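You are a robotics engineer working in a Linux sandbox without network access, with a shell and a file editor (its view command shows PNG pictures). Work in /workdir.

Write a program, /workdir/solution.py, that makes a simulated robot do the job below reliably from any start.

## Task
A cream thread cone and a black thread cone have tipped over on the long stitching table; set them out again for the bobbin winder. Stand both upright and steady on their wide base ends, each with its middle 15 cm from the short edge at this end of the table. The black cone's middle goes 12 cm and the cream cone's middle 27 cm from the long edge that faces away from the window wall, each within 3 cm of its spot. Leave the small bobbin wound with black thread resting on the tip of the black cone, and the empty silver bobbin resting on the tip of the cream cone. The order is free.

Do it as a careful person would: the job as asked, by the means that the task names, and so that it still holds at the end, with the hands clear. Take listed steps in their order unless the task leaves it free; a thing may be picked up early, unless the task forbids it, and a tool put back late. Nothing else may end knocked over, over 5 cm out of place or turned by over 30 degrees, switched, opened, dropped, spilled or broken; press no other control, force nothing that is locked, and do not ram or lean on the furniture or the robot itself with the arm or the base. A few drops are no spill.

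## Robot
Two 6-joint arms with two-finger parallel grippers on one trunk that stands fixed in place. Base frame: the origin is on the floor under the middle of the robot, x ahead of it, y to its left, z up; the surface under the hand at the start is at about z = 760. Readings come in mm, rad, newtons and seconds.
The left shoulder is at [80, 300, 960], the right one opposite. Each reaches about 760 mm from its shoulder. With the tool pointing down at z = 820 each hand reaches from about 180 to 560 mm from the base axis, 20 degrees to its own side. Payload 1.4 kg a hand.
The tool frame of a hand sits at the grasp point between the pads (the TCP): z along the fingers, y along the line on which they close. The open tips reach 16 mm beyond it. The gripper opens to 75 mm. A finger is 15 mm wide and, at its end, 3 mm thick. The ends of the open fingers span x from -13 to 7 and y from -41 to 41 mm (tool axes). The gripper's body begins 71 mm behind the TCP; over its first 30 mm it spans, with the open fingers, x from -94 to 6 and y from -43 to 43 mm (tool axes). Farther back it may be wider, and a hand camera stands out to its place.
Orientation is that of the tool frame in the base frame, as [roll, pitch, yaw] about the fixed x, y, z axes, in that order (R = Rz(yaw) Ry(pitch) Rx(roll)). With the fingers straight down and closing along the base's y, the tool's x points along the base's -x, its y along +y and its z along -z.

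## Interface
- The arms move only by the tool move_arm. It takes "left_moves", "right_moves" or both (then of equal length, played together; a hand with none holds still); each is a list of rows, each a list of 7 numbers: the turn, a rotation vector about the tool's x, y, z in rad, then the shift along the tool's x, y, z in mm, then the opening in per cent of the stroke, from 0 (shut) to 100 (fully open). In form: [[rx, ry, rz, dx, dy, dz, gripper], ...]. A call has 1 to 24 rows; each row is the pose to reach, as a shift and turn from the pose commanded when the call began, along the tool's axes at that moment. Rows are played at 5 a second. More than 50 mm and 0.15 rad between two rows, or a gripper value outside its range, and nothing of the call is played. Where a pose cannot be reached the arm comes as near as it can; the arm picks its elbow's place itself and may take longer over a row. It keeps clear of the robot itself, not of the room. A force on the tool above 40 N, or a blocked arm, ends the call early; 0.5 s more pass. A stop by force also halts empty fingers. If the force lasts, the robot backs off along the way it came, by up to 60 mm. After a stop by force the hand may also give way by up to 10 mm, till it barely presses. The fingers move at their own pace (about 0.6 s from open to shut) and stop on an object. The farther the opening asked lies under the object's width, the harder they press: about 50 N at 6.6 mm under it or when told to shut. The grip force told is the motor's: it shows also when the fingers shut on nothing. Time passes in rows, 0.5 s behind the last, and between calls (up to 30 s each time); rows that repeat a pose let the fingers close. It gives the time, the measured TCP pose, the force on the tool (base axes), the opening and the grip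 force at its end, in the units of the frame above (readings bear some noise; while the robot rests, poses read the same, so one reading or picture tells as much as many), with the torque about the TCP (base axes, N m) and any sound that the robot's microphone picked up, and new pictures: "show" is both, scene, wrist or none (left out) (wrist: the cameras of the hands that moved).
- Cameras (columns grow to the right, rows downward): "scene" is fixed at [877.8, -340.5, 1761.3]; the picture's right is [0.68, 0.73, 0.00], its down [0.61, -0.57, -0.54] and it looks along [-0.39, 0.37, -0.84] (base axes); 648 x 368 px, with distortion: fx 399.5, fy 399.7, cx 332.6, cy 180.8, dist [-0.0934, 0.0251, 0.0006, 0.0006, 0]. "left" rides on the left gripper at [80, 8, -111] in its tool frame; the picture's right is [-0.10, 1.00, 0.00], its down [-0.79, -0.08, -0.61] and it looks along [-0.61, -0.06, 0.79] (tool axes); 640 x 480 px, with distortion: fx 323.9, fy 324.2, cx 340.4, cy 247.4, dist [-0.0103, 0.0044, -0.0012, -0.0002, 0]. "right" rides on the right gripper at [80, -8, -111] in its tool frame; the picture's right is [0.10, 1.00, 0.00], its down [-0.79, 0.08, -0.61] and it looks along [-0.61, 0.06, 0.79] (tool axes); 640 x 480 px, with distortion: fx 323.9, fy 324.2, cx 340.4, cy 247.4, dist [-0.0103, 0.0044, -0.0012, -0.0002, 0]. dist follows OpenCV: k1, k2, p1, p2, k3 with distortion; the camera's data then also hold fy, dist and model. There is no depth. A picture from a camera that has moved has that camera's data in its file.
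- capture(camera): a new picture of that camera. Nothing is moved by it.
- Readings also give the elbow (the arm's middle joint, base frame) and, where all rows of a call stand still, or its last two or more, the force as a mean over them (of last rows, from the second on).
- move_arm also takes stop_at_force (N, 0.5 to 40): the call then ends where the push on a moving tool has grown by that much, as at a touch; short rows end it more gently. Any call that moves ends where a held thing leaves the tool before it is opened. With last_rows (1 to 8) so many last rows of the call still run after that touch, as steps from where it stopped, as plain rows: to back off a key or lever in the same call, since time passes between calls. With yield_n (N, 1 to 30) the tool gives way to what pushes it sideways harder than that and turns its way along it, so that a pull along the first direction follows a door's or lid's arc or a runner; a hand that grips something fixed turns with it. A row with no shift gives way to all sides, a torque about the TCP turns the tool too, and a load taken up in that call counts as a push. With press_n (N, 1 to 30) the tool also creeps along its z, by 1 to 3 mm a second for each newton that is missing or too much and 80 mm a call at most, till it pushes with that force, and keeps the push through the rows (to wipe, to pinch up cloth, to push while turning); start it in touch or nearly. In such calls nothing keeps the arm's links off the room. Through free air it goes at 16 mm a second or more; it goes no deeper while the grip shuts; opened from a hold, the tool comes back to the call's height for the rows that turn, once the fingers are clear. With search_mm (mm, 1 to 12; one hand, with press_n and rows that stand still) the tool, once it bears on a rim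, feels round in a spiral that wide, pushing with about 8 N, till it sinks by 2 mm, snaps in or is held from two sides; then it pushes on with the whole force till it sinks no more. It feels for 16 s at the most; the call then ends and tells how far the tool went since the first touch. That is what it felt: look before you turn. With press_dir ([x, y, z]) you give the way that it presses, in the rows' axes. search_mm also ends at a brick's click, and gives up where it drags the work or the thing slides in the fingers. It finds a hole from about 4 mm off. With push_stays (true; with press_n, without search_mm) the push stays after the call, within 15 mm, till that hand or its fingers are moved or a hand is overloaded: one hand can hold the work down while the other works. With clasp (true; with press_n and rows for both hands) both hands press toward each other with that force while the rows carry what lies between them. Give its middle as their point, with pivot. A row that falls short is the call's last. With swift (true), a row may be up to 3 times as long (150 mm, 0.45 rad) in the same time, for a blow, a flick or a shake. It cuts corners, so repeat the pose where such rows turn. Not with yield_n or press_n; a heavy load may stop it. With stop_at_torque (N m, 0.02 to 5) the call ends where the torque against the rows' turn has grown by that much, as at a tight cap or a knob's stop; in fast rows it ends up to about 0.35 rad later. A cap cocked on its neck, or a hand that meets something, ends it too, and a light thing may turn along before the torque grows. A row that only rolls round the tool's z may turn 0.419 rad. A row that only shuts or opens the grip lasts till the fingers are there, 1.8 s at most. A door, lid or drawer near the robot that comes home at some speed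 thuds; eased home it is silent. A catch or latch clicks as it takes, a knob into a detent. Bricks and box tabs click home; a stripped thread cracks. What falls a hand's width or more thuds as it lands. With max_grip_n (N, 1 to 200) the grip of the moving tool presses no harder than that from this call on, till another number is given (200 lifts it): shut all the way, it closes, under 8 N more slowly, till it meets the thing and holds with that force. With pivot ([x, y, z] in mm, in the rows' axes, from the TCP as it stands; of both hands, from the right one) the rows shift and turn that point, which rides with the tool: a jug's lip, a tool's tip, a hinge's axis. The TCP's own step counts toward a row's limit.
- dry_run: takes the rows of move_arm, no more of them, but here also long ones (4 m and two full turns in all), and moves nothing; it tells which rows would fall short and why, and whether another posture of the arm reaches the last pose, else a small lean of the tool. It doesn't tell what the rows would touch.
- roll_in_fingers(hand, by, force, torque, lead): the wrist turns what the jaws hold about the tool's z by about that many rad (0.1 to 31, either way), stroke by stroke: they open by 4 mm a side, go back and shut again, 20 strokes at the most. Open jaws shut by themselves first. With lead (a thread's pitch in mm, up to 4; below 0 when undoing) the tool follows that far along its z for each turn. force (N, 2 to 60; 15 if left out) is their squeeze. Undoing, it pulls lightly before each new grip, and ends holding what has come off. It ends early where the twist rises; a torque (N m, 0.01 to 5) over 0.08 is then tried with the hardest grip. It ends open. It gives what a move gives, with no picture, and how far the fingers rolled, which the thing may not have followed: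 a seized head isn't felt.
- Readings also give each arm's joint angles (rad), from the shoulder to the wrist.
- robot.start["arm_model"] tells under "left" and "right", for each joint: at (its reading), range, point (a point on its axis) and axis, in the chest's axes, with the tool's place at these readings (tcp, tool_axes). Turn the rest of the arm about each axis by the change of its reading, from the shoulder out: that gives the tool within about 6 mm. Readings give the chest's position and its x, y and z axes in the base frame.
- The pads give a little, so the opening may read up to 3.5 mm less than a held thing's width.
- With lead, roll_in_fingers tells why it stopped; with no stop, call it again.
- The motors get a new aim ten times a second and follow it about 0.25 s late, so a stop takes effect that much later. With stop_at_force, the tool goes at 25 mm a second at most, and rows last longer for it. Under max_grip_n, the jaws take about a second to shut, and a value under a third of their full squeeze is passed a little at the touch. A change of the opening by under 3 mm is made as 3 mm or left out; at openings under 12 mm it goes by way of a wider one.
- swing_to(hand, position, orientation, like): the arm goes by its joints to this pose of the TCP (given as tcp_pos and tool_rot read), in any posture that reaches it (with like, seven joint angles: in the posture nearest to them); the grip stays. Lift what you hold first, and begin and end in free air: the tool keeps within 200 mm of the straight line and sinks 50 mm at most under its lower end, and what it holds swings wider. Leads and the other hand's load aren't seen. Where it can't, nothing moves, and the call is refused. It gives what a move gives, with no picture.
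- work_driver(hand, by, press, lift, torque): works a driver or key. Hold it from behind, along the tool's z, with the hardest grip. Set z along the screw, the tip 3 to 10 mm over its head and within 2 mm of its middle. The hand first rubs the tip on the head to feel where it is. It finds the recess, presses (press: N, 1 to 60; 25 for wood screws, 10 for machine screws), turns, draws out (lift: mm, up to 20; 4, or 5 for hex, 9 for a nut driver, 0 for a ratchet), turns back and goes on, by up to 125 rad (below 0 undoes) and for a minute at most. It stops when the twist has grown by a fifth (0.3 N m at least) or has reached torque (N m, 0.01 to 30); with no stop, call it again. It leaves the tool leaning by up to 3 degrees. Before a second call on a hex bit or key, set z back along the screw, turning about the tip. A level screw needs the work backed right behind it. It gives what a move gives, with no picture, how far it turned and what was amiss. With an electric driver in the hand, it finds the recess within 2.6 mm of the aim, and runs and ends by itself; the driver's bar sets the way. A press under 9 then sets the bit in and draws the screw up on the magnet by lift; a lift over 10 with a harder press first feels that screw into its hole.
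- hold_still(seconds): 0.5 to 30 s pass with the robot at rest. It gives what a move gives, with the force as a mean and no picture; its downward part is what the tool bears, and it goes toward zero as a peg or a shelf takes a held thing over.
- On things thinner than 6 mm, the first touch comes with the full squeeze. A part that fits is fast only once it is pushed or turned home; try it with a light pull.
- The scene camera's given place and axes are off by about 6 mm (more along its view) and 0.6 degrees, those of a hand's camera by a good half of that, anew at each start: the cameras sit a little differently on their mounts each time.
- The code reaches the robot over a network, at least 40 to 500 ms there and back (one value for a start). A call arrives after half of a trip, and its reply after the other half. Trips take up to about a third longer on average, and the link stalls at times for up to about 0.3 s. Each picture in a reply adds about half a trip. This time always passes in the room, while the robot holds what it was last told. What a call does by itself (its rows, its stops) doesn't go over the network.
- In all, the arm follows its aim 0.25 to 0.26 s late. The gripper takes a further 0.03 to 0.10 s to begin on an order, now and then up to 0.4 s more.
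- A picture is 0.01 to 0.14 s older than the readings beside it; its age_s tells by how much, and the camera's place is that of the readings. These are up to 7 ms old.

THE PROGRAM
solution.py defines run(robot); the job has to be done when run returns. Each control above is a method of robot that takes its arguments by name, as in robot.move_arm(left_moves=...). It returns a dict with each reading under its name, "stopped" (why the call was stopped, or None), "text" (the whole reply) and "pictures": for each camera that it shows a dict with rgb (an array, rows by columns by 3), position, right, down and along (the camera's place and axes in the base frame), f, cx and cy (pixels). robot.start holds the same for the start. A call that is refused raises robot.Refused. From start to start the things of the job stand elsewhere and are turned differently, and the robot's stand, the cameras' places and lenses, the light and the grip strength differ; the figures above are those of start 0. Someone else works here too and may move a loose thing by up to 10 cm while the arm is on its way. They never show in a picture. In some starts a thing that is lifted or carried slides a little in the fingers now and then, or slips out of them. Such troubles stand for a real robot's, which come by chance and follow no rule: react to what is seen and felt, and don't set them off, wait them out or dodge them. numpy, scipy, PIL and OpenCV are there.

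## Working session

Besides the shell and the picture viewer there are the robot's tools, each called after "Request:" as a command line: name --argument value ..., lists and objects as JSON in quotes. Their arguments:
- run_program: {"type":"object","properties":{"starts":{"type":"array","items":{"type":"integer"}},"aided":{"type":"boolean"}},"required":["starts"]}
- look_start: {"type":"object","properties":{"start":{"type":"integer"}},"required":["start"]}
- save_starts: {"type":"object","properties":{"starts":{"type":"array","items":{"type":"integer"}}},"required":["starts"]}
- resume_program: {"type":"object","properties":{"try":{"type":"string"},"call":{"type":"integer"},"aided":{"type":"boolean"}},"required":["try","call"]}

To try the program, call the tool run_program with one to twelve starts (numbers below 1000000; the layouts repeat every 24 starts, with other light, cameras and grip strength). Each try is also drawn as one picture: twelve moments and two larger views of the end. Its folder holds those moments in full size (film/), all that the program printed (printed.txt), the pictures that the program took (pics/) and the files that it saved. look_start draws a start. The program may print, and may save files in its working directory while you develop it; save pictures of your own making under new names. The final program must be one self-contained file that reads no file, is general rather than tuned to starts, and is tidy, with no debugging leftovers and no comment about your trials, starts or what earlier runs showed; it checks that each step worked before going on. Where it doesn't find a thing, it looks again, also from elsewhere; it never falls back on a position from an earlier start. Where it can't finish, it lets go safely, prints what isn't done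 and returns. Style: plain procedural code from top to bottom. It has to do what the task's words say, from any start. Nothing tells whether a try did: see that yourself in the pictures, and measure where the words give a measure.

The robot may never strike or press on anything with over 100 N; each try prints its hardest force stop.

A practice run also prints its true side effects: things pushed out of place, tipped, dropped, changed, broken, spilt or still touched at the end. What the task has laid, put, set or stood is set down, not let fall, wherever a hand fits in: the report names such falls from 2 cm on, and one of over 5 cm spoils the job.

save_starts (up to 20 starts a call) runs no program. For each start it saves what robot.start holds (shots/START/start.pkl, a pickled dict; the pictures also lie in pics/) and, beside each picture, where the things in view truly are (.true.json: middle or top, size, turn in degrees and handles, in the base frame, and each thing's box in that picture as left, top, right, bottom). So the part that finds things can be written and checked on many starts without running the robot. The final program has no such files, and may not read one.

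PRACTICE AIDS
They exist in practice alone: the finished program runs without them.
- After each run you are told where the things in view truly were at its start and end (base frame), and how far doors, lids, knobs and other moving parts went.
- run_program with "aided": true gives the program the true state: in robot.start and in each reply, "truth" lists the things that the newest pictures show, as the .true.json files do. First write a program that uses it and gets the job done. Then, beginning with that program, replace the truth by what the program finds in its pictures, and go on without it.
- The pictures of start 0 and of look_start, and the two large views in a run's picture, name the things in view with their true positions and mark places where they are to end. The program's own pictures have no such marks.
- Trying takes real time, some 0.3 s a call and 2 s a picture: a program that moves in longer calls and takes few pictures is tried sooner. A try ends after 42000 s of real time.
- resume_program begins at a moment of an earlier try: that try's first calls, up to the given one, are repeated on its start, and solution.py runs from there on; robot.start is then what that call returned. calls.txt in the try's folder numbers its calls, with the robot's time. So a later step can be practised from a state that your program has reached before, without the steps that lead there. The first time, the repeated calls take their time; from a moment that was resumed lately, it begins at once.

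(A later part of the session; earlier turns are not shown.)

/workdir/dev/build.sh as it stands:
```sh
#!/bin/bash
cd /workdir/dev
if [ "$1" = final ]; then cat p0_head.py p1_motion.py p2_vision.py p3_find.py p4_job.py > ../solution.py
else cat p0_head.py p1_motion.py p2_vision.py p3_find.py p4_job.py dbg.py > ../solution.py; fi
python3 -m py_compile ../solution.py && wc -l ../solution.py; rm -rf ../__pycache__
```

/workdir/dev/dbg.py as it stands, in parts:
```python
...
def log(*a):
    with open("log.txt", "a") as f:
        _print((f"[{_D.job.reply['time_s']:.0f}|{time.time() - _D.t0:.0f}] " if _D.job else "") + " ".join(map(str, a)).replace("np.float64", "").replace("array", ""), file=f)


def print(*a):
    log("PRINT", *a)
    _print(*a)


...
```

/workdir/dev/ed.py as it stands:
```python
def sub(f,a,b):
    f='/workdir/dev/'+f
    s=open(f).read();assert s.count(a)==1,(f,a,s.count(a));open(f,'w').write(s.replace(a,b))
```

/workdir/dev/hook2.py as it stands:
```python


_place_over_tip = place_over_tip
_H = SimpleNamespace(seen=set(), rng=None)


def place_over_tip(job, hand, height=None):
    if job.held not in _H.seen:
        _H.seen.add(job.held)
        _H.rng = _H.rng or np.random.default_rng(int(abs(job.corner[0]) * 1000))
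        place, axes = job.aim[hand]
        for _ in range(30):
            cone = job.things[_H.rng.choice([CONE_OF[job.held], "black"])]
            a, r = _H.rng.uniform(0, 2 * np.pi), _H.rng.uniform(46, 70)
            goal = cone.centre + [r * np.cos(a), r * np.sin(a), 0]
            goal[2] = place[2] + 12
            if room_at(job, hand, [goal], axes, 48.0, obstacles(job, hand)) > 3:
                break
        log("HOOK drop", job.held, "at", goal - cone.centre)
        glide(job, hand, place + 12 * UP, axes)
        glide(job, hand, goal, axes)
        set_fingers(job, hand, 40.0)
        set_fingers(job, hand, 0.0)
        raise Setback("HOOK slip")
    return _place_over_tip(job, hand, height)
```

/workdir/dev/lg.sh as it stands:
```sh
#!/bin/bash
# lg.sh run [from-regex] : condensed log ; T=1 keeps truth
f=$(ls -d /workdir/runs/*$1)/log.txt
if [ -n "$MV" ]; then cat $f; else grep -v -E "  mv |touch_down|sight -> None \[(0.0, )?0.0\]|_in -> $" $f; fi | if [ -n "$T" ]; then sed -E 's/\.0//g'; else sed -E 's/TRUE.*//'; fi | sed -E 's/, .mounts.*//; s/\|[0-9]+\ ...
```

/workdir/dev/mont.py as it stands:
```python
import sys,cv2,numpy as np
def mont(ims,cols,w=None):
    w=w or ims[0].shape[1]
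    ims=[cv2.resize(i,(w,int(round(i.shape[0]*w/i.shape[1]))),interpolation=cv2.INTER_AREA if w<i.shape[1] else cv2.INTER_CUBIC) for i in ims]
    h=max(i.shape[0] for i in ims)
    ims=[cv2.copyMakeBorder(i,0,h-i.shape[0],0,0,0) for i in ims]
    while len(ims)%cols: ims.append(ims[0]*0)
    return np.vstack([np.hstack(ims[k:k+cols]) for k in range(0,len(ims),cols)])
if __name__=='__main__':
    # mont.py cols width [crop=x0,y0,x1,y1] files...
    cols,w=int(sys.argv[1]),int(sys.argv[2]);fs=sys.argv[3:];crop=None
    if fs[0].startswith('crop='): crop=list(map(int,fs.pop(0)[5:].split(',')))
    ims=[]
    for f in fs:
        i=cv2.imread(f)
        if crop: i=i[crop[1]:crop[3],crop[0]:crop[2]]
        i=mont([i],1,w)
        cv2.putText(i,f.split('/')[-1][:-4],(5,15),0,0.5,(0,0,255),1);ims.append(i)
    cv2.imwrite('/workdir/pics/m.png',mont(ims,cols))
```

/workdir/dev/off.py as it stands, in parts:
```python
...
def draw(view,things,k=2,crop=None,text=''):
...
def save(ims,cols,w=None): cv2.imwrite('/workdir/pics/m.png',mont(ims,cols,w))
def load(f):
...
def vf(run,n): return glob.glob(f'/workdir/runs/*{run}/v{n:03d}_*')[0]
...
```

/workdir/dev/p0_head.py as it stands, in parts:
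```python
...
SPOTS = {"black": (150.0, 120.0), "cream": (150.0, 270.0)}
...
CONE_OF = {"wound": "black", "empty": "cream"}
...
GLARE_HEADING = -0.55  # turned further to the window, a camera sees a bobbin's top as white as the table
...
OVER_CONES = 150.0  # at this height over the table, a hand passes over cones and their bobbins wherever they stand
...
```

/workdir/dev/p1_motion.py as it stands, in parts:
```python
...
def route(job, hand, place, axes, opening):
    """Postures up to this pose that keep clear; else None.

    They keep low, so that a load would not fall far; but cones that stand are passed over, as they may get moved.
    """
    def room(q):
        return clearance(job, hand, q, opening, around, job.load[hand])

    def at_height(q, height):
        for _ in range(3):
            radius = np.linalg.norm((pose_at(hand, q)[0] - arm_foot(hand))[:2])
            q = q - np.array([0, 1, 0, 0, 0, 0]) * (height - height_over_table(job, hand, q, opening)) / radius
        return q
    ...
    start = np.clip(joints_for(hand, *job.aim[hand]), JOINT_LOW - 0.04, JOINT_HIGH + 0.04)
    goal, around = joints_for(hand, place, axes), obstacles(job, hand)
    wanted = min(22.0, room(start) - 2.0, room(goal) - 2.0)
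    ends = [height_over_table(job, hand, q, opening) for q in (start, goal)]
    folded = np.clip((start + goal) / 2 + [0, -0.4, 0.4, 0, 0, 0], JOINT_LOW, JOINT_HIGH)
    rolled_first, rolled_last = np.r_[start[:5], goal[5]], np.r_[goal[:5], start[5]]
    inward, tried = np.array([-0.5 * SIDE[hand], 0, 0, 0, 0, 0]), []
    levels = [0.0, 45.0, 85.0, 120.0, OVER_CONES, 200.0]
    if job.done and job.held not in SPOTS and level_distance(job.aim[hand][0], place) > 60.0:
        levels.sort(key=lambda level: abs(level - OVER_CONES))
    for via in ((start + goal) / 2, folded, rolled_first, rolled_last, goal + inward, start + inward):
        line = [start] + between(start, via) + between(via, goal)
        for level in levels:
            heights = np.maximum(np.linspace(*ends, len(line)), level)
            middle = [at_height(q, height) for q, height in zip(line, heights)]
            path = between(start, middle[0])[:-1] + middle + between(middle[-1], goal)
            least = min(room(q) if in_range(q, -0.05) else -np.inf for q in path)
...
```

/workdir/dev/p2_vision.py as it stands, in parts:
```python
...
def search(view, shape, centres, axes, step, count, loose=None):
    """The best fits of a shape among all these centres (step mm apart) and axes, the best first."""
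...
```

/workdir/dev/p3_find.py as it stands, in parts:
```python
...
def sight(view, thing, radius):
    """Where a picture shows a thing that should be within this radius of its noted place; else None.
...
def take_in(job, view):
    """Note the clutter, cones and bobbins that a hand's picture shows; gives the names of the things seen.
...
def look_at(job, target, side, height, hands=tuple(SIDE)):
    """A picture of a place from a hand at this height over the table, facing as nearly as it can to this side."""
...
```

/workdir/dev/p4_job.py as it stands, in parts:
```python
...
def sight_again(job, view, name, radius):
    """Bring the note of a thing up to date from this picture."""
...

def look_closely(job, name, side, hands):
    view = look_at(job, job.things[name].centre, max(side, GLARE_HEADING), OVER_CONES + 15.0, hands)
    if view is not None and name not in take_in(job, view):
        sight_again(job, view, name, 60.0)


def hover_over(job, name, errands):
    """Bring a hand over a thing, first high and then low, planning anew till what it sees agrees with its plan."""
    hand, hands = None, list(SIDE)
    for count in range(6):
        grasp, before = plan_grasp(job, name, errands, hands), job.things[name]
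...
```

```bash
cd /workdir/dev; cat > t130.py <<'E'
import glob,re,numpy as np,os
def truths(line):
    out=[]
    for m in re.finditer(r'(\w+) +\[([-\d., ]+)\] ([-\d.]+|None)',line.split('TRUE')[1]):
        out.append((m.group(1),np.array(eval(m.group(2))),m.group(3)))
    return out
n=0
for f in sorted(glob.glob('/workdir/runs/0[123]*/log.txt')):
    L=open(f).read().split('\n')
    if any('HOOK' in l for l in L): continue
    n+=1
    held=None;lastmv=None
    for i,l in enumerate(L):
        m=re.search(r'pick_up === (\w+)',l)
        if m: held=m.group(1)
        if 'mv ' in l: lastmv=l
        if 'PRINT' in l and ('left the tool' in l or 'slipped' in l):
            z=re.search(r'at \[([^\]]+)\]',lastmv).group(1); op=re.search(r' op ([\d.]+)',lastmv).group(1)
            nxt=[x for x in L[i:] if 'TRUE' in x][:3]
            T=[(a,b.astype(int).tolist(),c) for x in nxt for a,b,c in truths(x) if a in('empty','bobbin')][-2:]
            print(f.split('/')[-2],held,'at',z,'op',op,re.search(r'row \d+',l+' row 0').group(0),T if held in('wound','empty') else '')
print(n)
E
python3 t130.py
```

```text
016_start98 cream at  412.4 -124.9  890.  op 0.0 row 10 
016_start98 empty at  293.  -306.   814.6 op 0.0 row 6 [('empty', [291, -307, 766], '0'), ('bobbin', [397, 22, 890], '0')]
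016_start98 empty at  333.9 -299.   897.6 op 0.0 row 6 [('empty', [327, -305, 766], '0'), ('bobbin', [397, 22, 890], '0')]
017_start107 black at 625.6  23.9 819.1 op 0.0 row 8 
017_start107 black at 617.5  33.1 818.4 op 0.0 row 8 
018_start120 black at 414.9  31.8 895.3 op 21.1 row 13 
018_start121 cream at 575.2 -23.6 857.9 op 0.0 row 7 
018_start121 cream at 538.5 -33.3 859.  op 0.0 row 9 
018_start126 empty at 402.4 -90.6 807.2 op 0.0 row 6 [('empty', [579, -157, 766], '0'), ('bobbin', [406, -97, 765], '0')]
018_start126 cream at  526.6 -145.1  869.2 op 0.0 row 12 
020_start145 cream at 541.7 -15.9 840.9 op 0.0 row 12 
021_start145 black at 619.9 110.6 840.7 op 0.0 row 1 
021_start172 black at 386.6  35.2 899.2 op 20.1 row 7 
021_start172 black at  497.7 -239.3  930.4 op 0.0 row 5 
021_start174 black at 553.1  -4.3 852.1 op 0.0 row 10 
021_start174 black at 505.6 -19.3 849.5 op 0.4 row 10 
024_start214 cream at  547.7 -140.4  849.3 op 0.0 row 9 
024_start214 cream at  410.1 -183.2  890.  op 43.8 row 14 
025_start216 cream at 616.4 -60.5 817.7 op 0.0 row 8 
025_start216 cream at  412.6 -123.4  894.6 op 0.0 row 10 
025_start220 cream at 614.7 -39.2 845.1 op 0.0 row 8 
025_start220 cream at 527.9 -96.2 872.3 op 0.0 row 9 
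025_start221 black at 617.4  72.7 834.3 op 0.0 row 8 
025_start225 empty at  521.9 -331.9  805.1 op 0.0 row 6 [('empty', [516, -333, 766], '0'), ('bobbin', [522, 72, 765], '0')]
026_start235 cream at  416.3 -180.5  901.  op 19.8 row 11 
026_start248 black at 613.8 105.1 844.7 op 0.0 row 8 
032_start404 black at 619.1  63.9 838.  op 0.0 row 8 
032_start405 black at 500.4  97.3 875.4 op 4.3 row 12 
032_start405 black at 523.   37.9 859.7 op 0.0 row 16 
033_start405 black at 507.   98.9 875.5 op 0.0 row 13 
034_start412 black at 621.5  61.7 839.2 op 0.0 row 8 
034_start412 cream at 560.6 -67.3 856.5 op 0.0 row 7 
034_start412 black at 524.2  49.4 865.9 op 0.0 row 10 
039_start457 cream at 406.1 -73.3 888.1 op 42.4 row 14 
169
```

```bash
cd /workdir/dev; cat > t131.py <<'E'
import glob,re,numpy as np,os
exec(open('t130.py').read().split('n=0')[0])
for f in sorted(glob.glob('/workdir/runs/0[123]*/log.txt')):
    L=open(f).read().split('\n')
    if any('HOOK' in l for l in L): continue
    held=None;prev=[];ctx=''
    for i,l in enumerate(L):
        m=re.search(r'pick_up === (\w+)',l)
        if m: held=m.group(1)
        if '===' in l: ctx=l[:60]
        if 'TRUE' in l:
            T=[b for a,b,c in truths(l) if a=='thread' and 815<b[2]<826 and b[0]<560]
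            if held in('wound','empty') and len(prev)==2:
                for b in T:
                    d=min(np.linalg.norm(b-p) for p in prev)
                    if d>12: print(f.split('/')[-2],held,ctx,l[:50],b,prev)
            if len(T)==2: prev=T
            if held not in('wound','empty'): prev=T
E
python3 t131.py | cut -c1-250; T=1 W=260 ./lg.sh 040_start418 'HOOK drop' 2>/dev/null | grep -E "HOOK|PRINT|bobbins_in -> \(|LOOK.*(hover|look_clo|reach_r)" | sed -E 's/thread \[[^]]*\] [0-9]+;//g' | head -60
```

```text
018_start120 empty [319|1456] pick_up === empty ['tip', 'aside'] [325|1477]   LOOK 58 right hover_over [1] TRUE thr [362. -67. 822.] [array([ 413., -124.,  822.]), array([400.,  28., 822.])]
024_start202 wound [129|300] pick_up === wound ['tip', 'aside'] [135|309]   LOOK 22 right look_closely [1] TRUE th [465. -10. 822.] [array([452., -74., 822.]), array([456.,  70., 822.])]
026_start248 empty [259|592] pick_up === empty ['tip', 'aside'] [266|605]   LOOK 47 right look_closely [1] TRUE th [320. -54. 822.] [array([405., -77., 822.]), array([405.,  75., 822.])]
033_start429 wound [465|877] touch_down === left [476|899]   LOOK 69 left check_load [4] TRUE threa [404.  92. 822.] [array([399., -89., 822.]), array([339.,  71., 822.])]
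033_start431 empty [190|357] pick_up === empty ['tip', 'aside'] [200|371]   LOOK 34 right look_closely [2] TRUE th [440. -75. 823.] [array([350., -63., 822.]), array([353.,  86., 822.])]
[173] HOOK drop empty at [ 15.9 -60.1 120.2]
[182] PRINT Setback: HOOK slip.
[212] bobbins_in -> (0.78 [ 460.1 -157.6  777.1] ax [  2  -2 100])
[217]   LOOK 33 right look_closely [4] TRUE   empty  [468, -163, 766] 180; bobbin [514, 167, 765] 0; thread [846, -240, 822] 0
[217] bobbins_in -> (0.79 [ 462.6 -157.9  777.4] ax [  2  -2 100])
[223]   LOOK 34 right hover_over [1] TRUE   empty  [468, -163, 766] 180; bobbin [514, 167, 765] 0; thread [846, -240, 822] 0
[226]   LOOK 35 right reach_round [1] TRUE   empty  [468, -163, 766] 180; bobbin [514, 167, 765] 0; thread [846, -240, 822] 0
[230]   LOOK 36 right reach_round [1] TRUE   empty  [468, -163, 766] 180; bobbin [514, 167, 765] 0; thread [846, -240, 822] 0
[236]   LOOK 37 right reach_round [1] TRUE   empty  [468, -163, 766] 180; bobbin [514, 167, 765] 0; thread [846, -240, 822] 0
[279]   LOOK 45 left look_closely [2] TRUE   empty  [438, -76, 891] 180; bobbin [514, 167, 765] 0
[279] bobbins_in -> (0.78 [515.7 172.3 752. ] ax [  0  -1 100])
[287]   LOOK 46 left hover_over [3] TRUE   empty  [438, -76, 891] 180; bobbin [514, 167, 765] 0
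[289]   LOOK 47 left reach_round [1] TRUE   empty  [438, -76, 891] 180; bobbin [514, 167, 765] 0
[293]   LOOK 48 left reach_round [4] TRUE   empty  [438, -76, 891] 180; bobbin [514, 167, 765] 0
[299]   LOOK 49 left reach_round [5] TRUE   empty  [438, -76, 891] 180; bobbin [514, 167, 765] 0
[311] HOOK drop wound at [-49.1  19.1 130.1]
[320] PRINT Setback: HOOK slip.
[543] bobbins_in -> (0.50 [ 318.7 -330.5  767.9] ax [ -1   0 100])
[558]   LOOK 85 right look_closely [2] TRUE   empty  [438, -76, 891] 180; bobbin [370, 108, 772] 90
[558] PRINT Setback: the wound bobbin is not where it was.
[870] bobbins_in -> (0.45 [ 316.2 -336.1  765.4] ax [ -1   0 100])
[881]   LOOK 126 right look_closely [2] TRUE   empty  [438, -76, 891] 180; bobbin [370, 108, 772] 90
[881] PRINT Setback: the wound bobbin is not where it was.
[1505] bobbins_in -> (0.45 [ 315.6 -343.7  766.4] ax [ -1   0 100])
[1524]   LOOK 203 right look_closely [31, 3] TRUE   empty  [438, -76, 891] 180; bobbin [370, 108, 772] 90
[1524] PRINT Setback: the wound bobbin is not where it was.
[1836] bobbins_in -> (0.44 [ 315.5 -343.3  766.6] ax [ -1   0 100])
[1845]   LOOK 244 right look_closely [4] TRUE   empty  [438, -76, 891] 180; bobbin [370, 108, 772] 90
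[1845] PRINT Setback: the wound bobbin is not where it was.
[2428] bobbins_in -> (0.44 [ 315.7 -343.5  766.1] ax [ -1  -1 100])
[2442]   LOOK 321 right look_closely [6] TRUE   empty  [438, -76, 891] 180; bobbin [370, 108, 772] 90
[2442] PRINT Setback: the wound bobbin is not where it was.
[2936] bobbins_in -> (0.45 [ 876.4 -201.9  764.2] ax [  2  -1 100])
[2936] PRINT Setback: there is no room to take the wound bobbin.
[2996] PRINT Not done: the wound bobbin is not in its place.
```

```bash
cd /workdir/dev; T=1 W=230 ./lg.sh 040_start408 'HOOK drop' 2>/dev/null | grep -E "HOOK|PRINT|bobbins_in -> \(|LOOK.*(hover|look_clo|reach_r)|plan_grasp|cone_in_way|attend|sight -> " | grep -v -E "sight.* 8[12][0-9]\.[0-9 ]\]" | sed -E 's/thread \[[6-9][^]]*\] [0-9]+;?//g' | head -70
```

```text
[234] HOOK drop wound at [-29.3 -40.2 127. ]
[241] PRINT Setback: HOOK slip.
[256] attend_to === empty
[261] sight -> (0.59 [405.1  13.9 809. ] ax [  1   8 100]) moved [  4.8   5.8 -12.9]
[261] sight -> (0.56 [ 401.3 -146.2  830.6] ax [ 0 10 99]) moved [14.5  3.  10.7]
[261] bobbins_in -> (0.65 [347.4  -5.9 750.4] ax [  0   3 100])
[261] cone_in_way -> None
[261] plan_grasp -> empty ['tip', 'aside'] right cost -19 [ 512.7 -351.8  787.9] head 52 lean 8 op 48 room 23
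[268]   LOOK 43 right look_closely [4] TRUE thread [391, -130, 822] 0; thread [400, 29, 822] 0; empty  [517, -350, 766] 0; bobbin [343, 20, 765] 180; 
[268] bobbins_in -> (0.54 [ 491.7 -350.9  764.8] ax [  3   1 100])
[268] plan_grasp -> empty ['tip', 'aside'] right cost -1.15 [ 493.5 -349.   775.5] head 52 lean 9 op 48 room 26
[278]   LOOK 44 right hover_over [1] TRUE thread [391, -130, 822] 0; thread [400, 29, 822] 0; empty  [565, -418, 766] 0; bobbin [343, 20, 765] 180;  
[278] sight -> None [(03)]
[278] PRINT Setback: the empty bobbin is not where it was.
[293] sight -> (0.66 [399.4  21.7 830. ] ax [ -4   1 100]) moved [-5.7  7.8 21. ]
[310] attend_to === wound
[322] sight -> None [0, (0)]
[337] sight -> None [(01), (08), (09)]
[337] sight -> None [(08), (09), 0]
[337] bobbins_in -> (0.49 [ 574.1 -427.4  776.6] ax [  2   5 100])
[337] plan_grasp -> wound ['tip', 'aside'] right cost 0.25 [345.3  -4.6 761.2] head 156 lean 8 op 48 room 6
[337] cone_in_way -> None
[337] plan_grasp -> wound ['tip', 'aside'] right cost 0.25 [345.3  -4.6 761.2] head 156 lean 8 op 48 room 6
[350]   LOOK 53 right look_closely [1] TRUE thread [391, -130, 822] 0; thread [400, 29, 822] 0; empty  [565, -418, 766] 0; bobbin [343, 20, 765] 180
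[350] sight -> None [(0.6), 0]
[350] bobbins_in -> (0.80 [344.3   4.3 750.1] ax [  1   0 100])
[350] plan_grasp -> wound ['tip', 'aside'] right cost -0.12 [342.2   5.2 760.9] head 156 lean 7 op 48 room 7
[360]   LOOK 54 right hover_over [1] TRUE thread [391, -130, 822] 0; thread [400, 29, 822] 0; empty  [565, -418, 766] 0; bobbin [343, 20, 765] 180
[360] sight -> None [(08), (0.28), (0.1)]
[360] sight -> (0.66 [351.9  13.2 757.3] ax [  2   4 100]) moved [7.6 8.9 7.2]
[362]   LOOK 55 right reach_round [14] TRUE thread [391, -130, 822] 0; thread [400, 29, 822] 0; empty  [565, -418, 766] 0; bobbin [343, 20, 765] 180
[362] sight -> (0.65 [353.7  13.2 760.1] ax [  4   6 100]) moved [1.8 0.  2.9]
[366]   LOOK 56 right reach_round [1] TRUE thread [391, -130, 822] 0; thread [400, 29, 822] 0; empty  [565, -418, 766] 0; bobbin [343, 20, 765] 180
[366] sight -> (0.45 [353.8  13.6 760.1] ax [ 8  7 99]) moved [ 0.1  0.4 -0.1]
[397] attend_to === empty
[397] cone_in_way -> None
[397] plan_grasp -> empty ['tip', 'aside'] right cost 25 [ 574.6 -419.4  784.2] head -92 lean 52 op 48 room 6
[403]   LOOK 63 right look_closely [7] TRUE thread [391, -130, 822] 0; thread [400, 30, 822] 0; empty  [565, -418, 766] 0; bobbin [398, 29, 890] 180; 
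[403] sight -> None [(06), (0.34), (0.11)]
[403] PRINT Setback: the empty bobbin is not where it was.
[425] attend_to === empty
[450] sight -> None [(04), (0.1), (08)]
[450] sight -> None [(0.1), (08), 0]
[458] sight -> (0.46 [383.6  18.6 791.9] ax [  4   5 100]) moved [-17.2  10.6 -29.8]
[462] sight -> None [(07), (0.33), (0.32)]
[470] sight -> None [(0.35), (0.35), (0.35)]
[485] sight -> None [(06), (0.1), (0.13)]
[494] sight -> (0.46 [381.9  15.8 809.2] ax [  4   7 100]) moved [-31.5   0.5  -4. ]
[504] sight -> None [(0.46), (05), 0]
[518] bobbins_in -> (0.45 [ 555.3 -421.1  775.8] ax [  4   3 100])
[518] cone_in_way -> None
[518] plan_grasp -> empty ['tip', 'aside'] right cost 0.61 [ 554.8 -413.3  783.6] head -84 lean 51 op 48 room 8
[525]   LOOK 80 right look_closely [1] TRUE thread [391, -130, 822] 0; thread [400, 30, 822] 0; empty  [565, -418, 766] 0; bobbin [398, 29, 890] 180; 
[525] sight -> None [(07), (0.33), (0.14)]
[525] PRINT Setback: the empty bobbin is not where it was.
[547] attend_to === empty
[574] sight -> None [(03), (08), (06)]
[574] sight -> None [(08), (06), 0]
[582] sight -> (0.46 [383.5  18.2 791.8] ax [  4   6 100]) moved [-17.4  10.4 -30. ]
[587] sight -> None [(07), (0.31), (0.29)]
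[595] sight -> None [(0.34), (0.34), (0.33)]
[610] sight -> None [(03), (0.13), (09)]
[620] sight -> (0.45 [381.8  15.3 809.4] ax [  3   7 100]) moved [-30.6  -0.1  -4.3]
[620] sight -> (0.67 [ 384.3 -143.   809.4] ax [  4   6 100]) moved [-36.2   6.1 -17.8]
[630] sight -> None [(05), (0.43), 0]
[658] sight -> None [(02)]
[658] sight -> None [(02), 0]
[694] sight -> (0.43 [380.9  21.7 794.7] ax [  3   2 100]) moved [  2.6  16.8 -19.4]
[698] sight -> (0.41 [ 371.8 -131.4  807.4] ax [ 9  7 99]) moved [-7.3 17.3 -7.7]
[698] bobbins_in -> (0.74 [ 555.2 -407.4  761.3] ax [  1   3 100])
```

```bash
cd /workdir/dev; T=1 W=230 ./lg.sh 040_start415 'HOOK drop' 2>/dev/null | grep -E "HOOK|PRINT|bobbins_in -> \(|LOOK.*(hover|look_clo|check_cone)|plan_grasp|cone_in_way|attend" | sed -E 's/thread \[[6-9][^]]*\] [0-9]+;?//g' | head -70
```

```text
[292] HOOK drop wound at [ 13.9 -62.7 124.9]
[303] PRINT Setback: HOOK slip.
[306]   LOOK 37 right check_cone [1] TRUE thread [394, -119, 822] 0; thread [401, -22, 822] 0; empty  [477, -228, 766] 0; bobbin [443, -102, 765] 0; 
[312]   LOOK 38 right check_cone [1] TRUE thread [394, -119, 822] 0; thread [401, -22, 822] 0; empty  [477, -228, 766] 0; bobbin [443, -102, 765] 0; 
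[318] PRINT Setback: the black cone stands 54 mm off its spot.
[318] attend_to === black
[324] bobbins_in -> (0.59 [ 443.6 -102.2  758.5] ax [  1   0 100])
[324] plan_grasp -> black ['spot', 'aside'] right cost -0.57 [397.8 -20.1 841.9] head 44 lean 15 op 75 room 40
[336]   LOOK 41 right look_closely [2] TRUE thread [394, -119, 822] 0; thread [401, -22, 822] 0; empty  [477, -228, 766] 0; bobbin [443, -102, 765] 0; 
[336] plan_grasp -> black ['spot', 'aside'] right cost -0.95 [398.4 -21.6 846.5] head 44 lean 15 op 75 room 38
[344]   LOOK 42 right hover_over [1] TRUE thread [394, -119, 822] 0; thread [401, -22, 822] 0; empty  [477, -228, 766] 0; bobbin [443, -102, 765] 0; 
[380]   LOOK 47 right check_cone [1] TRUE thread [394, -119, 822] 0; thread [393, 24, 822] 0; empty  [477, -228, 766] 0; bobbin [443, -102, 765] 0
[386] attend_to === empty
[386] cone_in_way -> None
[386] plan_grasp -> empty ['tip', 'aside'] right cost -2.24 [ 469.7 -223.9  782.3] head 12 lean 14 op 48 room 41
[394]   LOOK 49 right look_closely [0] TRUE thread [394, -119, 822] 0; thread [393, 24, 822] 0; empty  [477, -228, 766] 0; bobbin [443, -102, 765] 0; 
[394] bobbins_in -> (0.81 [ 472.2 -226.5  775.3] ax [  1   0 100]) (0.56 [444.9 -95.8 763. ] ax [  0   0 100])
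[394] plan_grasp -> empty ['tip', 'aside'] right cost -2.46 [ 470.5 -226.9  786.2] head 12 lean 14 op 48 room 41
[404]   LOOK 50 right hover_over [5] TRUE thread [394, -119, 822] 0; thread [393, 24, 822] 0; empty  [477, -228, 766] 0; bobbin [443, -102, 765] 0; 
[438] HOOK drop empty at [ -3.4 -49.4 125.4]
[449] PRINT Setback: HOOK slip.
[453]   LOOK 56 right check_cone [1] TRUE thread [394, -119, 822] 0; thread [393, 24, 822] 0; empty  [453, -204, 766] 180; bobbin [443, -102, 765] 0
[459]   LOOK 57 right check_cone [1] TRUE thread [394, -119, 822] 0; thread [393, 24, 822] 0; empty  [453, -204, 766] 180; bobbin [443, -102, 765] 0; 
[470] attend_to === wound
[475] bobbins_in -> (0.80 [ 446.6 -199.5  772.5] ax [  2   0 100])
[475] plan_grasp -> wound ['tip', 'aside'] right cost -1.53 [457.3 -74.  752.3] head 76 lean 12 op 48 room 11
[475] cone_in_way -> None
[475] plan_grasp -> wound ['tip', 'aside'] right cost -1.53 [457.3 -74.  752.3] head 76 lean 12 op 48 room 11
[483]   LOOK 61 right look_closely [2] TRUE thread [394, -119, 822] 0; thread [393, 24, 822] 0; empty  [453, -204, 766] 180; bobbin [443, -102, 765] 0; 
[483] bobbins_in -> (0.73 [445.5 -90.3 759.7] ax [  0   0 100])
[483] plan_grasp -> wound ['tip', 'aside'] left cost 0.42 [446.4 -88.1 770.5] head 68 lean 7 op 48 room 7
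[500]   LOOK 62 left look_closely [7] TRUE thread [394, -119, 822] 0; thread [393, 24, 822] 0; empty  [453, -204, 766] 180; bobbin [443, -102, 765] 0; 
[500] bobbins_in -> (0.67 [438.6 -95.3 755.3] ax [  3  -1 100])
[500] plan_grasp -> None
[500] PRINT Setback: there is no room to take the wound bobbin.
[509]   LOOK 63 left check_cone [27, 9] TRUE thread [394, -119, 822] 0; thread [393, 24, 822] 0; empty  [453, -204, 766] 180; bobbin [443, -102, 765] 0
[520]   LOOK 64 right check_cone [6] TRUE thread [394, -119, 822] 0; thread [393, 24, 822] 0; empty  [453, -204, 766] 180; bobbin [443, -102, 765] 0; 
[530] attend_to === empty
[537] bobbins_in -> (0.54 [ 443.2 -103.8  758.9] ax [  1   0 100])
[549] bobbins_in -> (0.83 [ 448.2 -201.8  775.3] ax [  2   0 100])
[549] cone_in_way -> None
[549] plan_grasp -> empty ['tip', 'aside'] right cost -2.34 [ 447.  -203.1  786.2] head 44 lean 14 op 48 room 22
[555]   LOOK 69 right look_closely [2] TRUE thread [394, -119, 822] 0; thread [393, 24, 822] 0; empty  [453, -204, 766] 180; bobbin [443, -102, 765] 0;  
[555] bobbins_in -> (0.85 [ 448.9 -203.   775.1] ax [  2   1 100]) (0.55 [444.8 -94.8 763.3] ax [  0   0 100])
[555] plan_grasp -> empty ['tip', 'aside'] right cost -2.39 [ 447.7 -204.2  786. ] head 44 lean 14 op 48 room 22
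[563]   LOOK 70 right hover_over [1] TRUE thread [394, -119, 822] 0; thread [393, 24, 822] 0; empty  [453, -204, 766] 180; bobbin [443, -102, 765] 0;  
[632] attend_to === wound
[632] plan_grasp -> wound ['tip', 'aside'] left cost 0.69 [444.  -89.8 773.8] head 68 lean 7 op 38 room 5
[632] cone_in_way -> None
[632] plan_grasp -> wound ['tip', 'aside'] left cost 0.69 [444.  -89.8 773.8] head 68 lean 7 op 38 room 5
[646]   LOOK 81 left look_closely [7] TRUE thread [394, -119, 822] 0; thread [393, 24, 822] 0; empty  [396, -119, 891] 180; bobbin [443, -102, 765] 0; 
[646] bobbins_in -> (0.67 [439.7 -96.4 754.1] ax [  3  -1 100])
[646] plan_grasp -> wound ['tip', 'aside'] right cost -0.10 [442.3 -97.3 764.8] head -20 lean 9 op 48 room -0
[660]   LOOK 82 right look_closely [2] TRUE thread [394, -119, 822] 0; thread [393, 24, 822] 0; empty  [396, -119, 891] 180; bobbin [443, -102, 765] 0;  
[660] bobbins_in -> (0.53 [ 442.2 -101.6  759.2] ax [  0   0 100])
[660] plan_grasp -> wound ['tip', 'aside'] right cost -0.30 [ 444.4 -102.4  770. ] head -20 lean 7 op 48 room 1
[674]   LOOK 83 right hover_over [9] TRUE thread [394, -119, 822] 0; thread [393, 24, 822] 0; empty  [396, -119, 891] 180; bobbin [443, -102, 765] 0;  
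```

```bash
cd /workdir/dev; export OMP_NUM_THREADS=1 OPENBLAS_NUM_THREADS=1; T=1 W=200 ./lg.sh 040_start408 '^.39[0-9]' 2>/dev/null | grep -E "PRINT|bobbins_in -> \(|LOOK.*(hover|look_clo|reach_r)|plan_grasp|attend" | sed -E 's/thread \[[^]]*\] [0-9]+;?//g' | head -30; cat > t132.py <<'E'
from off import *
ims=[]
for run,n in (('040_start408',52),('040_start408',63),('040_start408',79),('040_start408',80),('040_start418',84),('040_start418',85)):
    job,v,T=load(vf(run,n))
    th=[t for k,t in job.things.items() if k in CONE_OF]
    ims.append(draw(v,th,1,text=f'{run} {n} head {np.degrees(np.arctan2(v.axes[2][1],v.axes[2][0])):.0f}'))
save(ims,3)
E
python3 t132.py
```

```text
[397] attend_to === empty
[397] plan_grasp -> empty ['tip', 'aside'] right cost 25 [ 574.6 -419.4  784.2] head -92 lean 52 op 48 room 6
[403]   LOOK 63 right look_closely [7] TRUE   empty  [565, -418, 766] 0; bobbin [398, 29, 890] 180; 
[403] PRINT Setback: the empty bobbin is not where it was.
[425] attend_to === empty
[518] bobbins_in -> (0.45 [ 555.3 -421.1  775.8] ax [  4   3 100])
[518] plan_grasp -> empty ['tip', 'aside'] right cost 0.61 [ 554.8 -413.3  783.6] head -84 lean 51 op 48 room 8
[525]   LOOK 80 right look_closely [1] TRUE   empty  [565, -418, 766] 0; bobbin [398, 29, 890] 180; 
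[525] PRINT Setback: the empty bobbin is not where it was.
[547] attend_to === empty
[698] bobbins_in -> (0.74 [ 555.2 -407.4  761.3] ax [  1   3 100])
[698] plan_grasp -> empty ['tip', 'aside'] right cost 14 [ 552.6 -400.6  769.6] head -68 lean 46 op 48 room 4
[708]   LOOK 105 right look_closely [2] TRUE   empty  [565, -418, 766] 0; bobbin [398, 29, 890] 180; 
[708] plan_grasp -> empty ['tip', 'aside'] right cost 0.99 [ 541.  -407.3  772.8] head -84 lean 47 op 48 room 5
[716]   LOOK 106 right hover_over [2] TRUE   empty  [565, -418, 766] 0; bobbin [398, 29, 890] 180;  thread [930, -393, 822] 
[718]   LOOK 107 right reach_round [1] TRUE   empty  [565, -418, 766] 0; bobbin [398, 29, 890] 180;  thread [930, -393, 822]
[723]   LOOK 108 right reach_round [1] TRUE   empty  [565, -418, 766] 0; bobbin [398, 29, 890] 180;  thread [930, -393, 822]
[730]   LOOK 109 right reach_round [1] TRUE   empty  [565, -418, 766] 0; bobbin [398, 29, 890] 180;  thread [930, -393, 822]
[756] attend_to === empty
[756] plan_grasp -> empty ['tip', 'aside'] right cost -2.27 [ 559.  -242.6  761.9] head 44 lean 15 op 48 room 41
[761]   LOOK 112 right look_closely [2] TRUE   empty  [556, -240, 766] 0; bobbin [398, 29, 890] 180;  thread [930, -393, 822
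[761] bobbins_in -> (0.88 [ 544.9 -251.2  767.2] ax [ -1  -2 100])
[761] plan_grasp -> empty ['tip', 'aside'] right cost -2.42 [ 543.4 -252.8  778. ] head 44 lean 17 op 48 room 41
[771]   LOOK 113 right hover_over [1] TRUE   empty  [556, -240, 766] 0; bobbin [398, 29, 890] 180;  thread [930, -393, 822] 
[775]   LOOK 114 right reach_round [0] TRUE   empty  [556, -240, 766] 0; bobbin [398, 29, 890] 180;  thread [930, -393, 822]
[778]   LOOK 115 right reach_round [1] TRUE   empty  [556, -240, 766] 0; bobbin [398, 29, 890] 180;  thread [930, -393, 822]
[785]   LOOK 116 right reach_round [1] TRUE   empty  [556, -240, 766] 0; bobbin [398, 29, 890] 180;  thread [930, -393, 822]
[803] PRINT Setback: HOOK slip.
[821] attend_to === empty
[825] bobbins_in -> (0.86 [344.2 -73.1 767. ] ax [ -3   1 100])
```

View /workdir/pics/m.png

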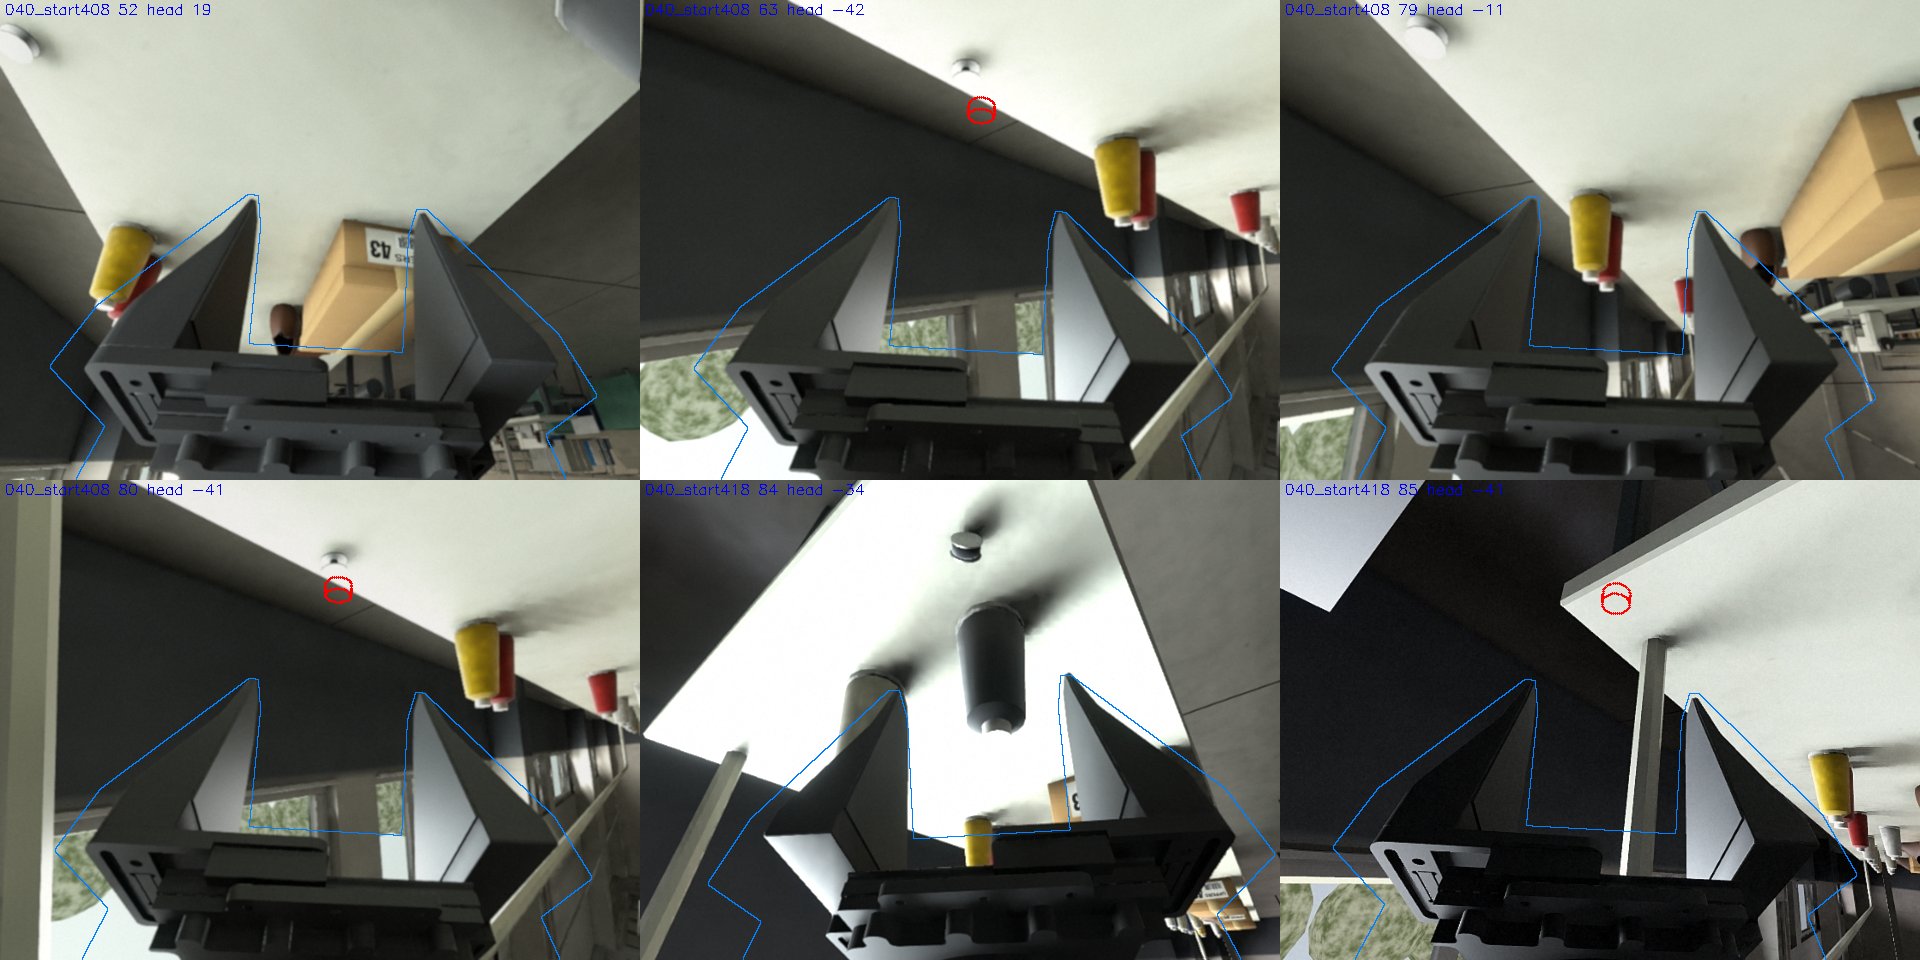

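```bash
cd /workdir/dev && python3 - <<'E'
from ed import sub
sub('p1_motion.py','''    They keep low, so that a load would not fall far; but cones that stand are passed over, as they may get moved.
''','''    A load is kept low, so that it would not fall far; an empty hand passes over standing cones, which may get moved.
''')
sub('p1_motion.py','''if job.done and job.held not in SPOTS and level''','''if job.done and job.held is None and level''')
sub('p4_job.py','''def look_closely(job, name, side, hands):
    view = look_at(job, job.things[name].centre, max(side, GLARE_HEADING), OVER_CONES + 15.0, hands)
    if view is not None and name not in take_in(job, view):
        sight_again(job, view, name, 60.0)
''','''def look_closely(job, name, side, hands):
    """Look at a thing from above the cones. Glare may hide a bobbin from there; then the look from low down decides."""
    view = look_at(job, job.things[name].centre, max(side, GLARE_HEADING), OVER_CONES + 15.0, hands)
    if view is None or name in take_in(job, view):
        return
    if name in SPOTS:
        sight_again(job, view, name, 60.0)
    else:
        job.things[name] = sight(view, job.things[name], 60.0) or job.things[name]
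''')
E
./build.sh; awk 'length>120' p?_*.py
cat > res.py <<'E'
"""res.py: paste of run_program text on stdin -> distances from the goals"""
import sys,re,numpy as np
Y={1:200,8:200,14:200,21:200,6:100,11:100,16:100,19:100,22:100,10:200,23:200};X={10:300,23:200}
for s,cream,black,e,w in eval(sys.stdin.read()):
    c=np.array([X.get(s%24,250),Y.get(s%24,150)])
    print(s,'cream %.0f'%np.linalg.norm(np.array(cream)-c-[150,-270]),'black %.0f'%np.linalg.norm(np.array(black)-c-[150,-120]),'bobbins off tip %.0f %.0f'%(np.linalg.norm(np.array(e)-cream),np.linalg.norm(np.array(w)-black)))
E
```

```text
1854 ../solution.py
```

Request:
run_program --starts '[468,469,470,471,472,473,474,475,476,477,478,479]' --aided true

```text
start 468: the program ran to its end; ended at 374 s after 265 calls; force stops 0; side effects: none; picture: runs/041_start468/film.png
truly, at the start (base frame, mm): thread cone middle [633.0, -50.0, 787.0], turned -90.0 degrees; thread cone middle [634.0, 65.0, 787.0], turned -90.0 degrees; empty bobbin middle [504.0, -98.0, 766.0], turned -65.0 degrees; bobbin middle [394.0, 94.0, 765.0], turned 79.0 degrees; thread cone middle [797.0, -290.0, 822.0], turned 29.0 degrees
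truly, at the end (base frame, mm): thread cone middle [405.0, -118.0, 822.0], turned -132.0 degrees; thread cone middle [397.0, 37.0, 822.0], turned -17.0 degrees; empty bobbin middle [406.0, -116.0, 891.0], turned -74.0 degrees; bobbin middle [398.0, 40.0, 890.0], turned 55.0 degrees

start 469: the program ran to its end; ended at 355 s after 230 calls; force stops 0; side effects: none; picture: runs/041_start469/film.png
truly, at the start (base frame, mm): thread cone middle [633.0, -50.0, 787.0], turned -90.0 degrees; thread cone middle [634.0, 65.0, 787.0], turned -90.0 degrees; empty bobbin middle [562.0, -249.0, 766.0], turned -88.0 degrees; bobbin middle [319.0, 82.0, 765.0], turned 86.0 degrees
truly, at the end (base frame, mm): thread cone middle [398.0, -128.0, 822.0], turned -128.0 degrees; thread cone middle [387.0, 39.0, 822.0], turned -22.0 degrees; empty bobbin middle [399.0, -126.0, 891.0], turned -96.0 degrees; bobbin middle [389.0, 41.0, 890.0], turned 86.0 degrees

start 470: the program ran to its end; ended at 339 s after 186 calls; force stops 0; side effects: none; picture: runs/041_start470/film.png
truly, at the start (base frame, mm): thread cone middle [633.0, 0.0, 787.0], turned -90.0 degrees; thread cone middle [634.0, 115.0, 787.0], turned -90.0 degrees; empty bobbin middle [618.0, -83.0, 766.0], turned 72.0 degrees; bobbin middle [495.0, 101.0, 765.0], turned -25.0 degrees
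truly, at the end (base frame, mm): thread cone middle [390.0, -77.0, 822.0], turned -128.0 degrees; thread cone middle [397.0, 90.0, 822.0], turned 1.0 degrees; empty bobbin middle [393.0, -75.0, 891.0], turned 54.0 degrees; bobbin middle [399.0, 90.0, 890.0], turned -74.0 degrees

start 471: the program ran to its end; ended at 369 s after 203 calls; force stops 0; side effects: none; picture: runs/041_start471/film.png
truly, at the start (base frame, mm): thread cone middle [633.0, -50.0, 787.0], turned -90.0 degrees; thread cone middle [634.0, 65.0, 787.0], turned -90.0 degrees; empty bobbin middle [585.0, -298.0, 766.0], turned -25.0 degrees; bobbin middle [552.0, 66.0, 765.0], turned 109.0 degrees
truly, at the end (base frame, mm): thread cone middle [399.0, -121.0, 822.0], turned -129.0 degrees; thread cone middle [413.0, 36.0, 822.0], turned -18.0 degrees; empty bobbin middle [403.0, -121.0, 891.0], turned -9.0 degrees; bobbin middle [415.0, 36.0, 890.0], turned 140.0 degrees

start 472: the program ran to its end; ended at 289 s after 199 calls; force stops 0; side effects: none; picture: runs/041_start472/film.png
truly, at the start (base frame, mm): thread cone middle [633.0, -102.0, 787.0], turned -91.0 degrees; thread cone middle [634.0, 17.0, 787.0], turned -90.0 degrees; empty bobbin middle [590.0, -161.0, 766.0], turned 26.0 degrees; bobbin middle [612.0, 50.0, 765.0], turned 65.0 degrees
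truly, at the end (base frame, mm): thread cone middle [393.0, -173.0, 822.0], turned -147.0 degrees; thread cone middle [399.0, -15.0, 822.0], turned -16.0 degrees; empty bobbin middle [397.0, -171.0, 891.0], turned 11.0 degrees; bobbin middle [402.0, -16.0, 890.0], turned 80.0 degrees

start 473: the program ran to its end; ended at 526 s after 289 calls; force stops 0; side effects: none; picture: runs/041_start473/film.png
truly, at the start (base frame, mm): thread cone middle [633.0, -50.0, 787.0], turned -90.0 degrees; thread cone middle [634.0, 65.0, 787.0], turned -90.0 degrees; empty bobbin middle [517.0, -127.0, 766.0], turned -69.0 degrees; bobbin middle [387.0, 94.0, 765.0], turned 138.0 degrees; thread cone middle [784.0, -290.0, 822.0], turned 29.0 degrees
truly, at the end (base frame, mm): thread cone middle [393.0, -125.0, 822.0], turned -137.0 degrees; thread cone middle [392.0, 23.0, 822.0], turned -59.0 degrees; empty bobbin middle [395.0, -124.0, 891.0], turned -62.0 degrees; bobbin middle [393.0, 24.0, 890.0], turned 105.0 degrees
Setback: the black cone stands 21 mm off its spot.

start 474: the program ran to its end; ended at 399 s after 273 calls; force stops 0; side effects: none; picture: runs/041_start474/film.png
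truly, at the start (base frame, mm): thread cone middle [633.0, -50.0, 787.0], turned -90.0 degrees; thread cone middle [634.0, 63.0, 787.0], turned -90.0 degrees; empty bobbin middle [644.0, -312.0, 766.0], turned -143.0 degrees; bobbin middle [659.0, 98.0, 765.0], turned 27.0 degrees
truly, at the end (base frame, mm): thread cone middle [395.0, -117.0, 822.0], turned -135.0 degrees; thread cone middle [390.0, 31.0, 822.0], turned -13.0 degrees; empty bobbin middle [398.0, -118.0, 891.0], turned -119.0 degrees; bobbin middle [389.0, 31.0, 890.0], turned 10.0 degrees
Setback: a cone that stood on its spot has been moved.
Setback: the black cone stands 57 mm off its spot.

start 475: the program ran to its end; ended at 447 s after 303 calls; force stops 0; side effects: none; picture: runs/041_start475/film.png
truly, at the start (base frame, mm): thread cone middle [633.0, -100.0, 787.0], turned -90.0 degrees; thread cone middle [634.0, 15.0, 787.0], turned -90.0 degrees; empty bobbin middle [591.0, -360.0, 766.0], turned -99.0 degrees; bobbin middle [623.0, -39.0, 765.0], turned -129.0 degrees
truly, at the end (base frame, mm): thread cone middle [398.0, -167.0, 822.0], turned -144.0 degrees; thread cone middle [402.0, -28.0, 822.0], turned -72.0 degrees; empty bobbin middle [401.0, -165.0, 891.0], turned -110.0 degrees; bobbin middle [406.0, -28.0, 890.0], turned -110.0 degrees
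Setback: the black cone stands 32 mm off its spot.
Setback: the right arm stopped: stopped in row 7 (right hand): the held thing left the tool; the commanded pose is now the measured one.

start 476: the program ran to its end; ended at 329 s after 223 calls; force stops 0; side effects: none; picture: runs/041_start476/film.png
truly, at the start (base frame, mm): thread cone middle [633.0, -50.0, 787.0], turned -90.0 degrees; thread cone middle [634.0, 65.0, 787.0], turned -90.0 degrees; empty bobbin middle [343.0, -306.0, 766.0], turned 28.0 degrees; bobbin middle [294.0, 122.0, 765.0], turned 30.0 degrees; thread cone middle [754.0, -290.0, 822.0], turned 29.0 degrees; thread cone middle [834.0, -290.0, 822.0], turned 12.0 degrees
truly, at the end (base frame, mm): thread cone middle [392.0, -127.0, 822.0], turned -133.0 degrees; thread cone middle [409.0, 20.0, 822.0], turned -17.0 degrees; empty bobbin middle [395.0, -126.0, 891.0], turned 12.0 degrees; bobbin middle [411.0, 22.0, 890.0], turned -23.0 degrees

start 477: the program ran to its end; ended at 314 s after 224 calls; force stops 0; side effects: none; picture: runs/041_start477/film.png
truly, at the start (base frame, mm): thread cone middle [633.0, 0.0, 787.0], turned -90.0 degrees; thread cone middle [634.0, 115.0, 787.0], turned -90.0 degrees; empty bobbin middle [366.0, -282.0, 766.0], turned -51.0 degrees; bobbin middle [312.0, 62.0, 765.0], turned -111.0 degrees; thread cone middle [685.0, -240.0, 822.0], turned 29.0 degrees; thread cone middle [765.0, -240.0, 822.0], turned 12.0 degrees
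truly, at the end (base frame, mm): thread cone middle [402.0, -84.0, 822.0], turned -130.0 degrees; thread cone middle [400.0, 69.0, 822.0], turned -19.0 degrees; empty bobbin middle [401.0, -82.0, 891.0], turned -82.0 degrees; bobbin middle [402.0, 69.0, 890.0], turned -159.0 degrees

start 478: the program ran to its end; ended at 392 s after 242 calls; force stops 0; side effects: none; picture: runs/041_start478/film.png
truly, at the start (base frame, mm): thread cone middle [633.0, -100.0, 787.0], turned -90.0 degrees; thread cone middle [634.0, 15.0, 787.0], turned -90.0 degrees; empty bobbin middle [423.0, -357.0, 766.0], turned 151.0 degrees; bobbin middle [307.0, -61.0, 765.0], turned -163.0 degrees; thread cone middle [699.0, -340.0, 822.0], turned 29.0 degrees; thread cone middle [779.0, -340.0, 822.0], turned 12.0 degrees
truly, at the end (base frame, mm): thread cone middle [408.0, -167.0, 822.0], turned -148.0 degrees; thread cone middle [397.0, -24.0, 822.0], turned -135.0 degrees; empty bobbin middle [410.0, -166.0, 891.0], turned 143.0 degrees; bobbin middle [401.0, -24.0, 890.0], turned 158.0 degrees

start 479: the program ran to its end; ended at 375 s after 209 calls; force stops 0; side effects: none; picture: runs/041_start479/film.png
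truly, at the start (base frame, mm): thread cone middle [583.0, 0.0, 787.0], turned -90.0 degrees; thread cone middle [584.0, 115.0, 787.0], turned -90.0 degrees; empty bobbin middle [502.0, -23.0, 766.0], turned 174.0 degrees; bobbin middle [268.0, 154.0, 765.0], turned 30.0 degrees; thread cone middle [757.0, -240.0, 822.0], turned 29.0 degrees
truly, at the end (base frame, mm): thread cone middle [351.0, -69.0, 822.0], turned -30.0 degrees; thread cone middle [354.0, 72.0, 822.0], turned -14.0 degrees; empty bobbin middle [354.0, -67.0, 891.0], turned 176.0 degrees; bobbin middle [352.0, 74.0, 890.0], turned 159.0 degrees
Setback: the wound bobbin is not where it was.
```

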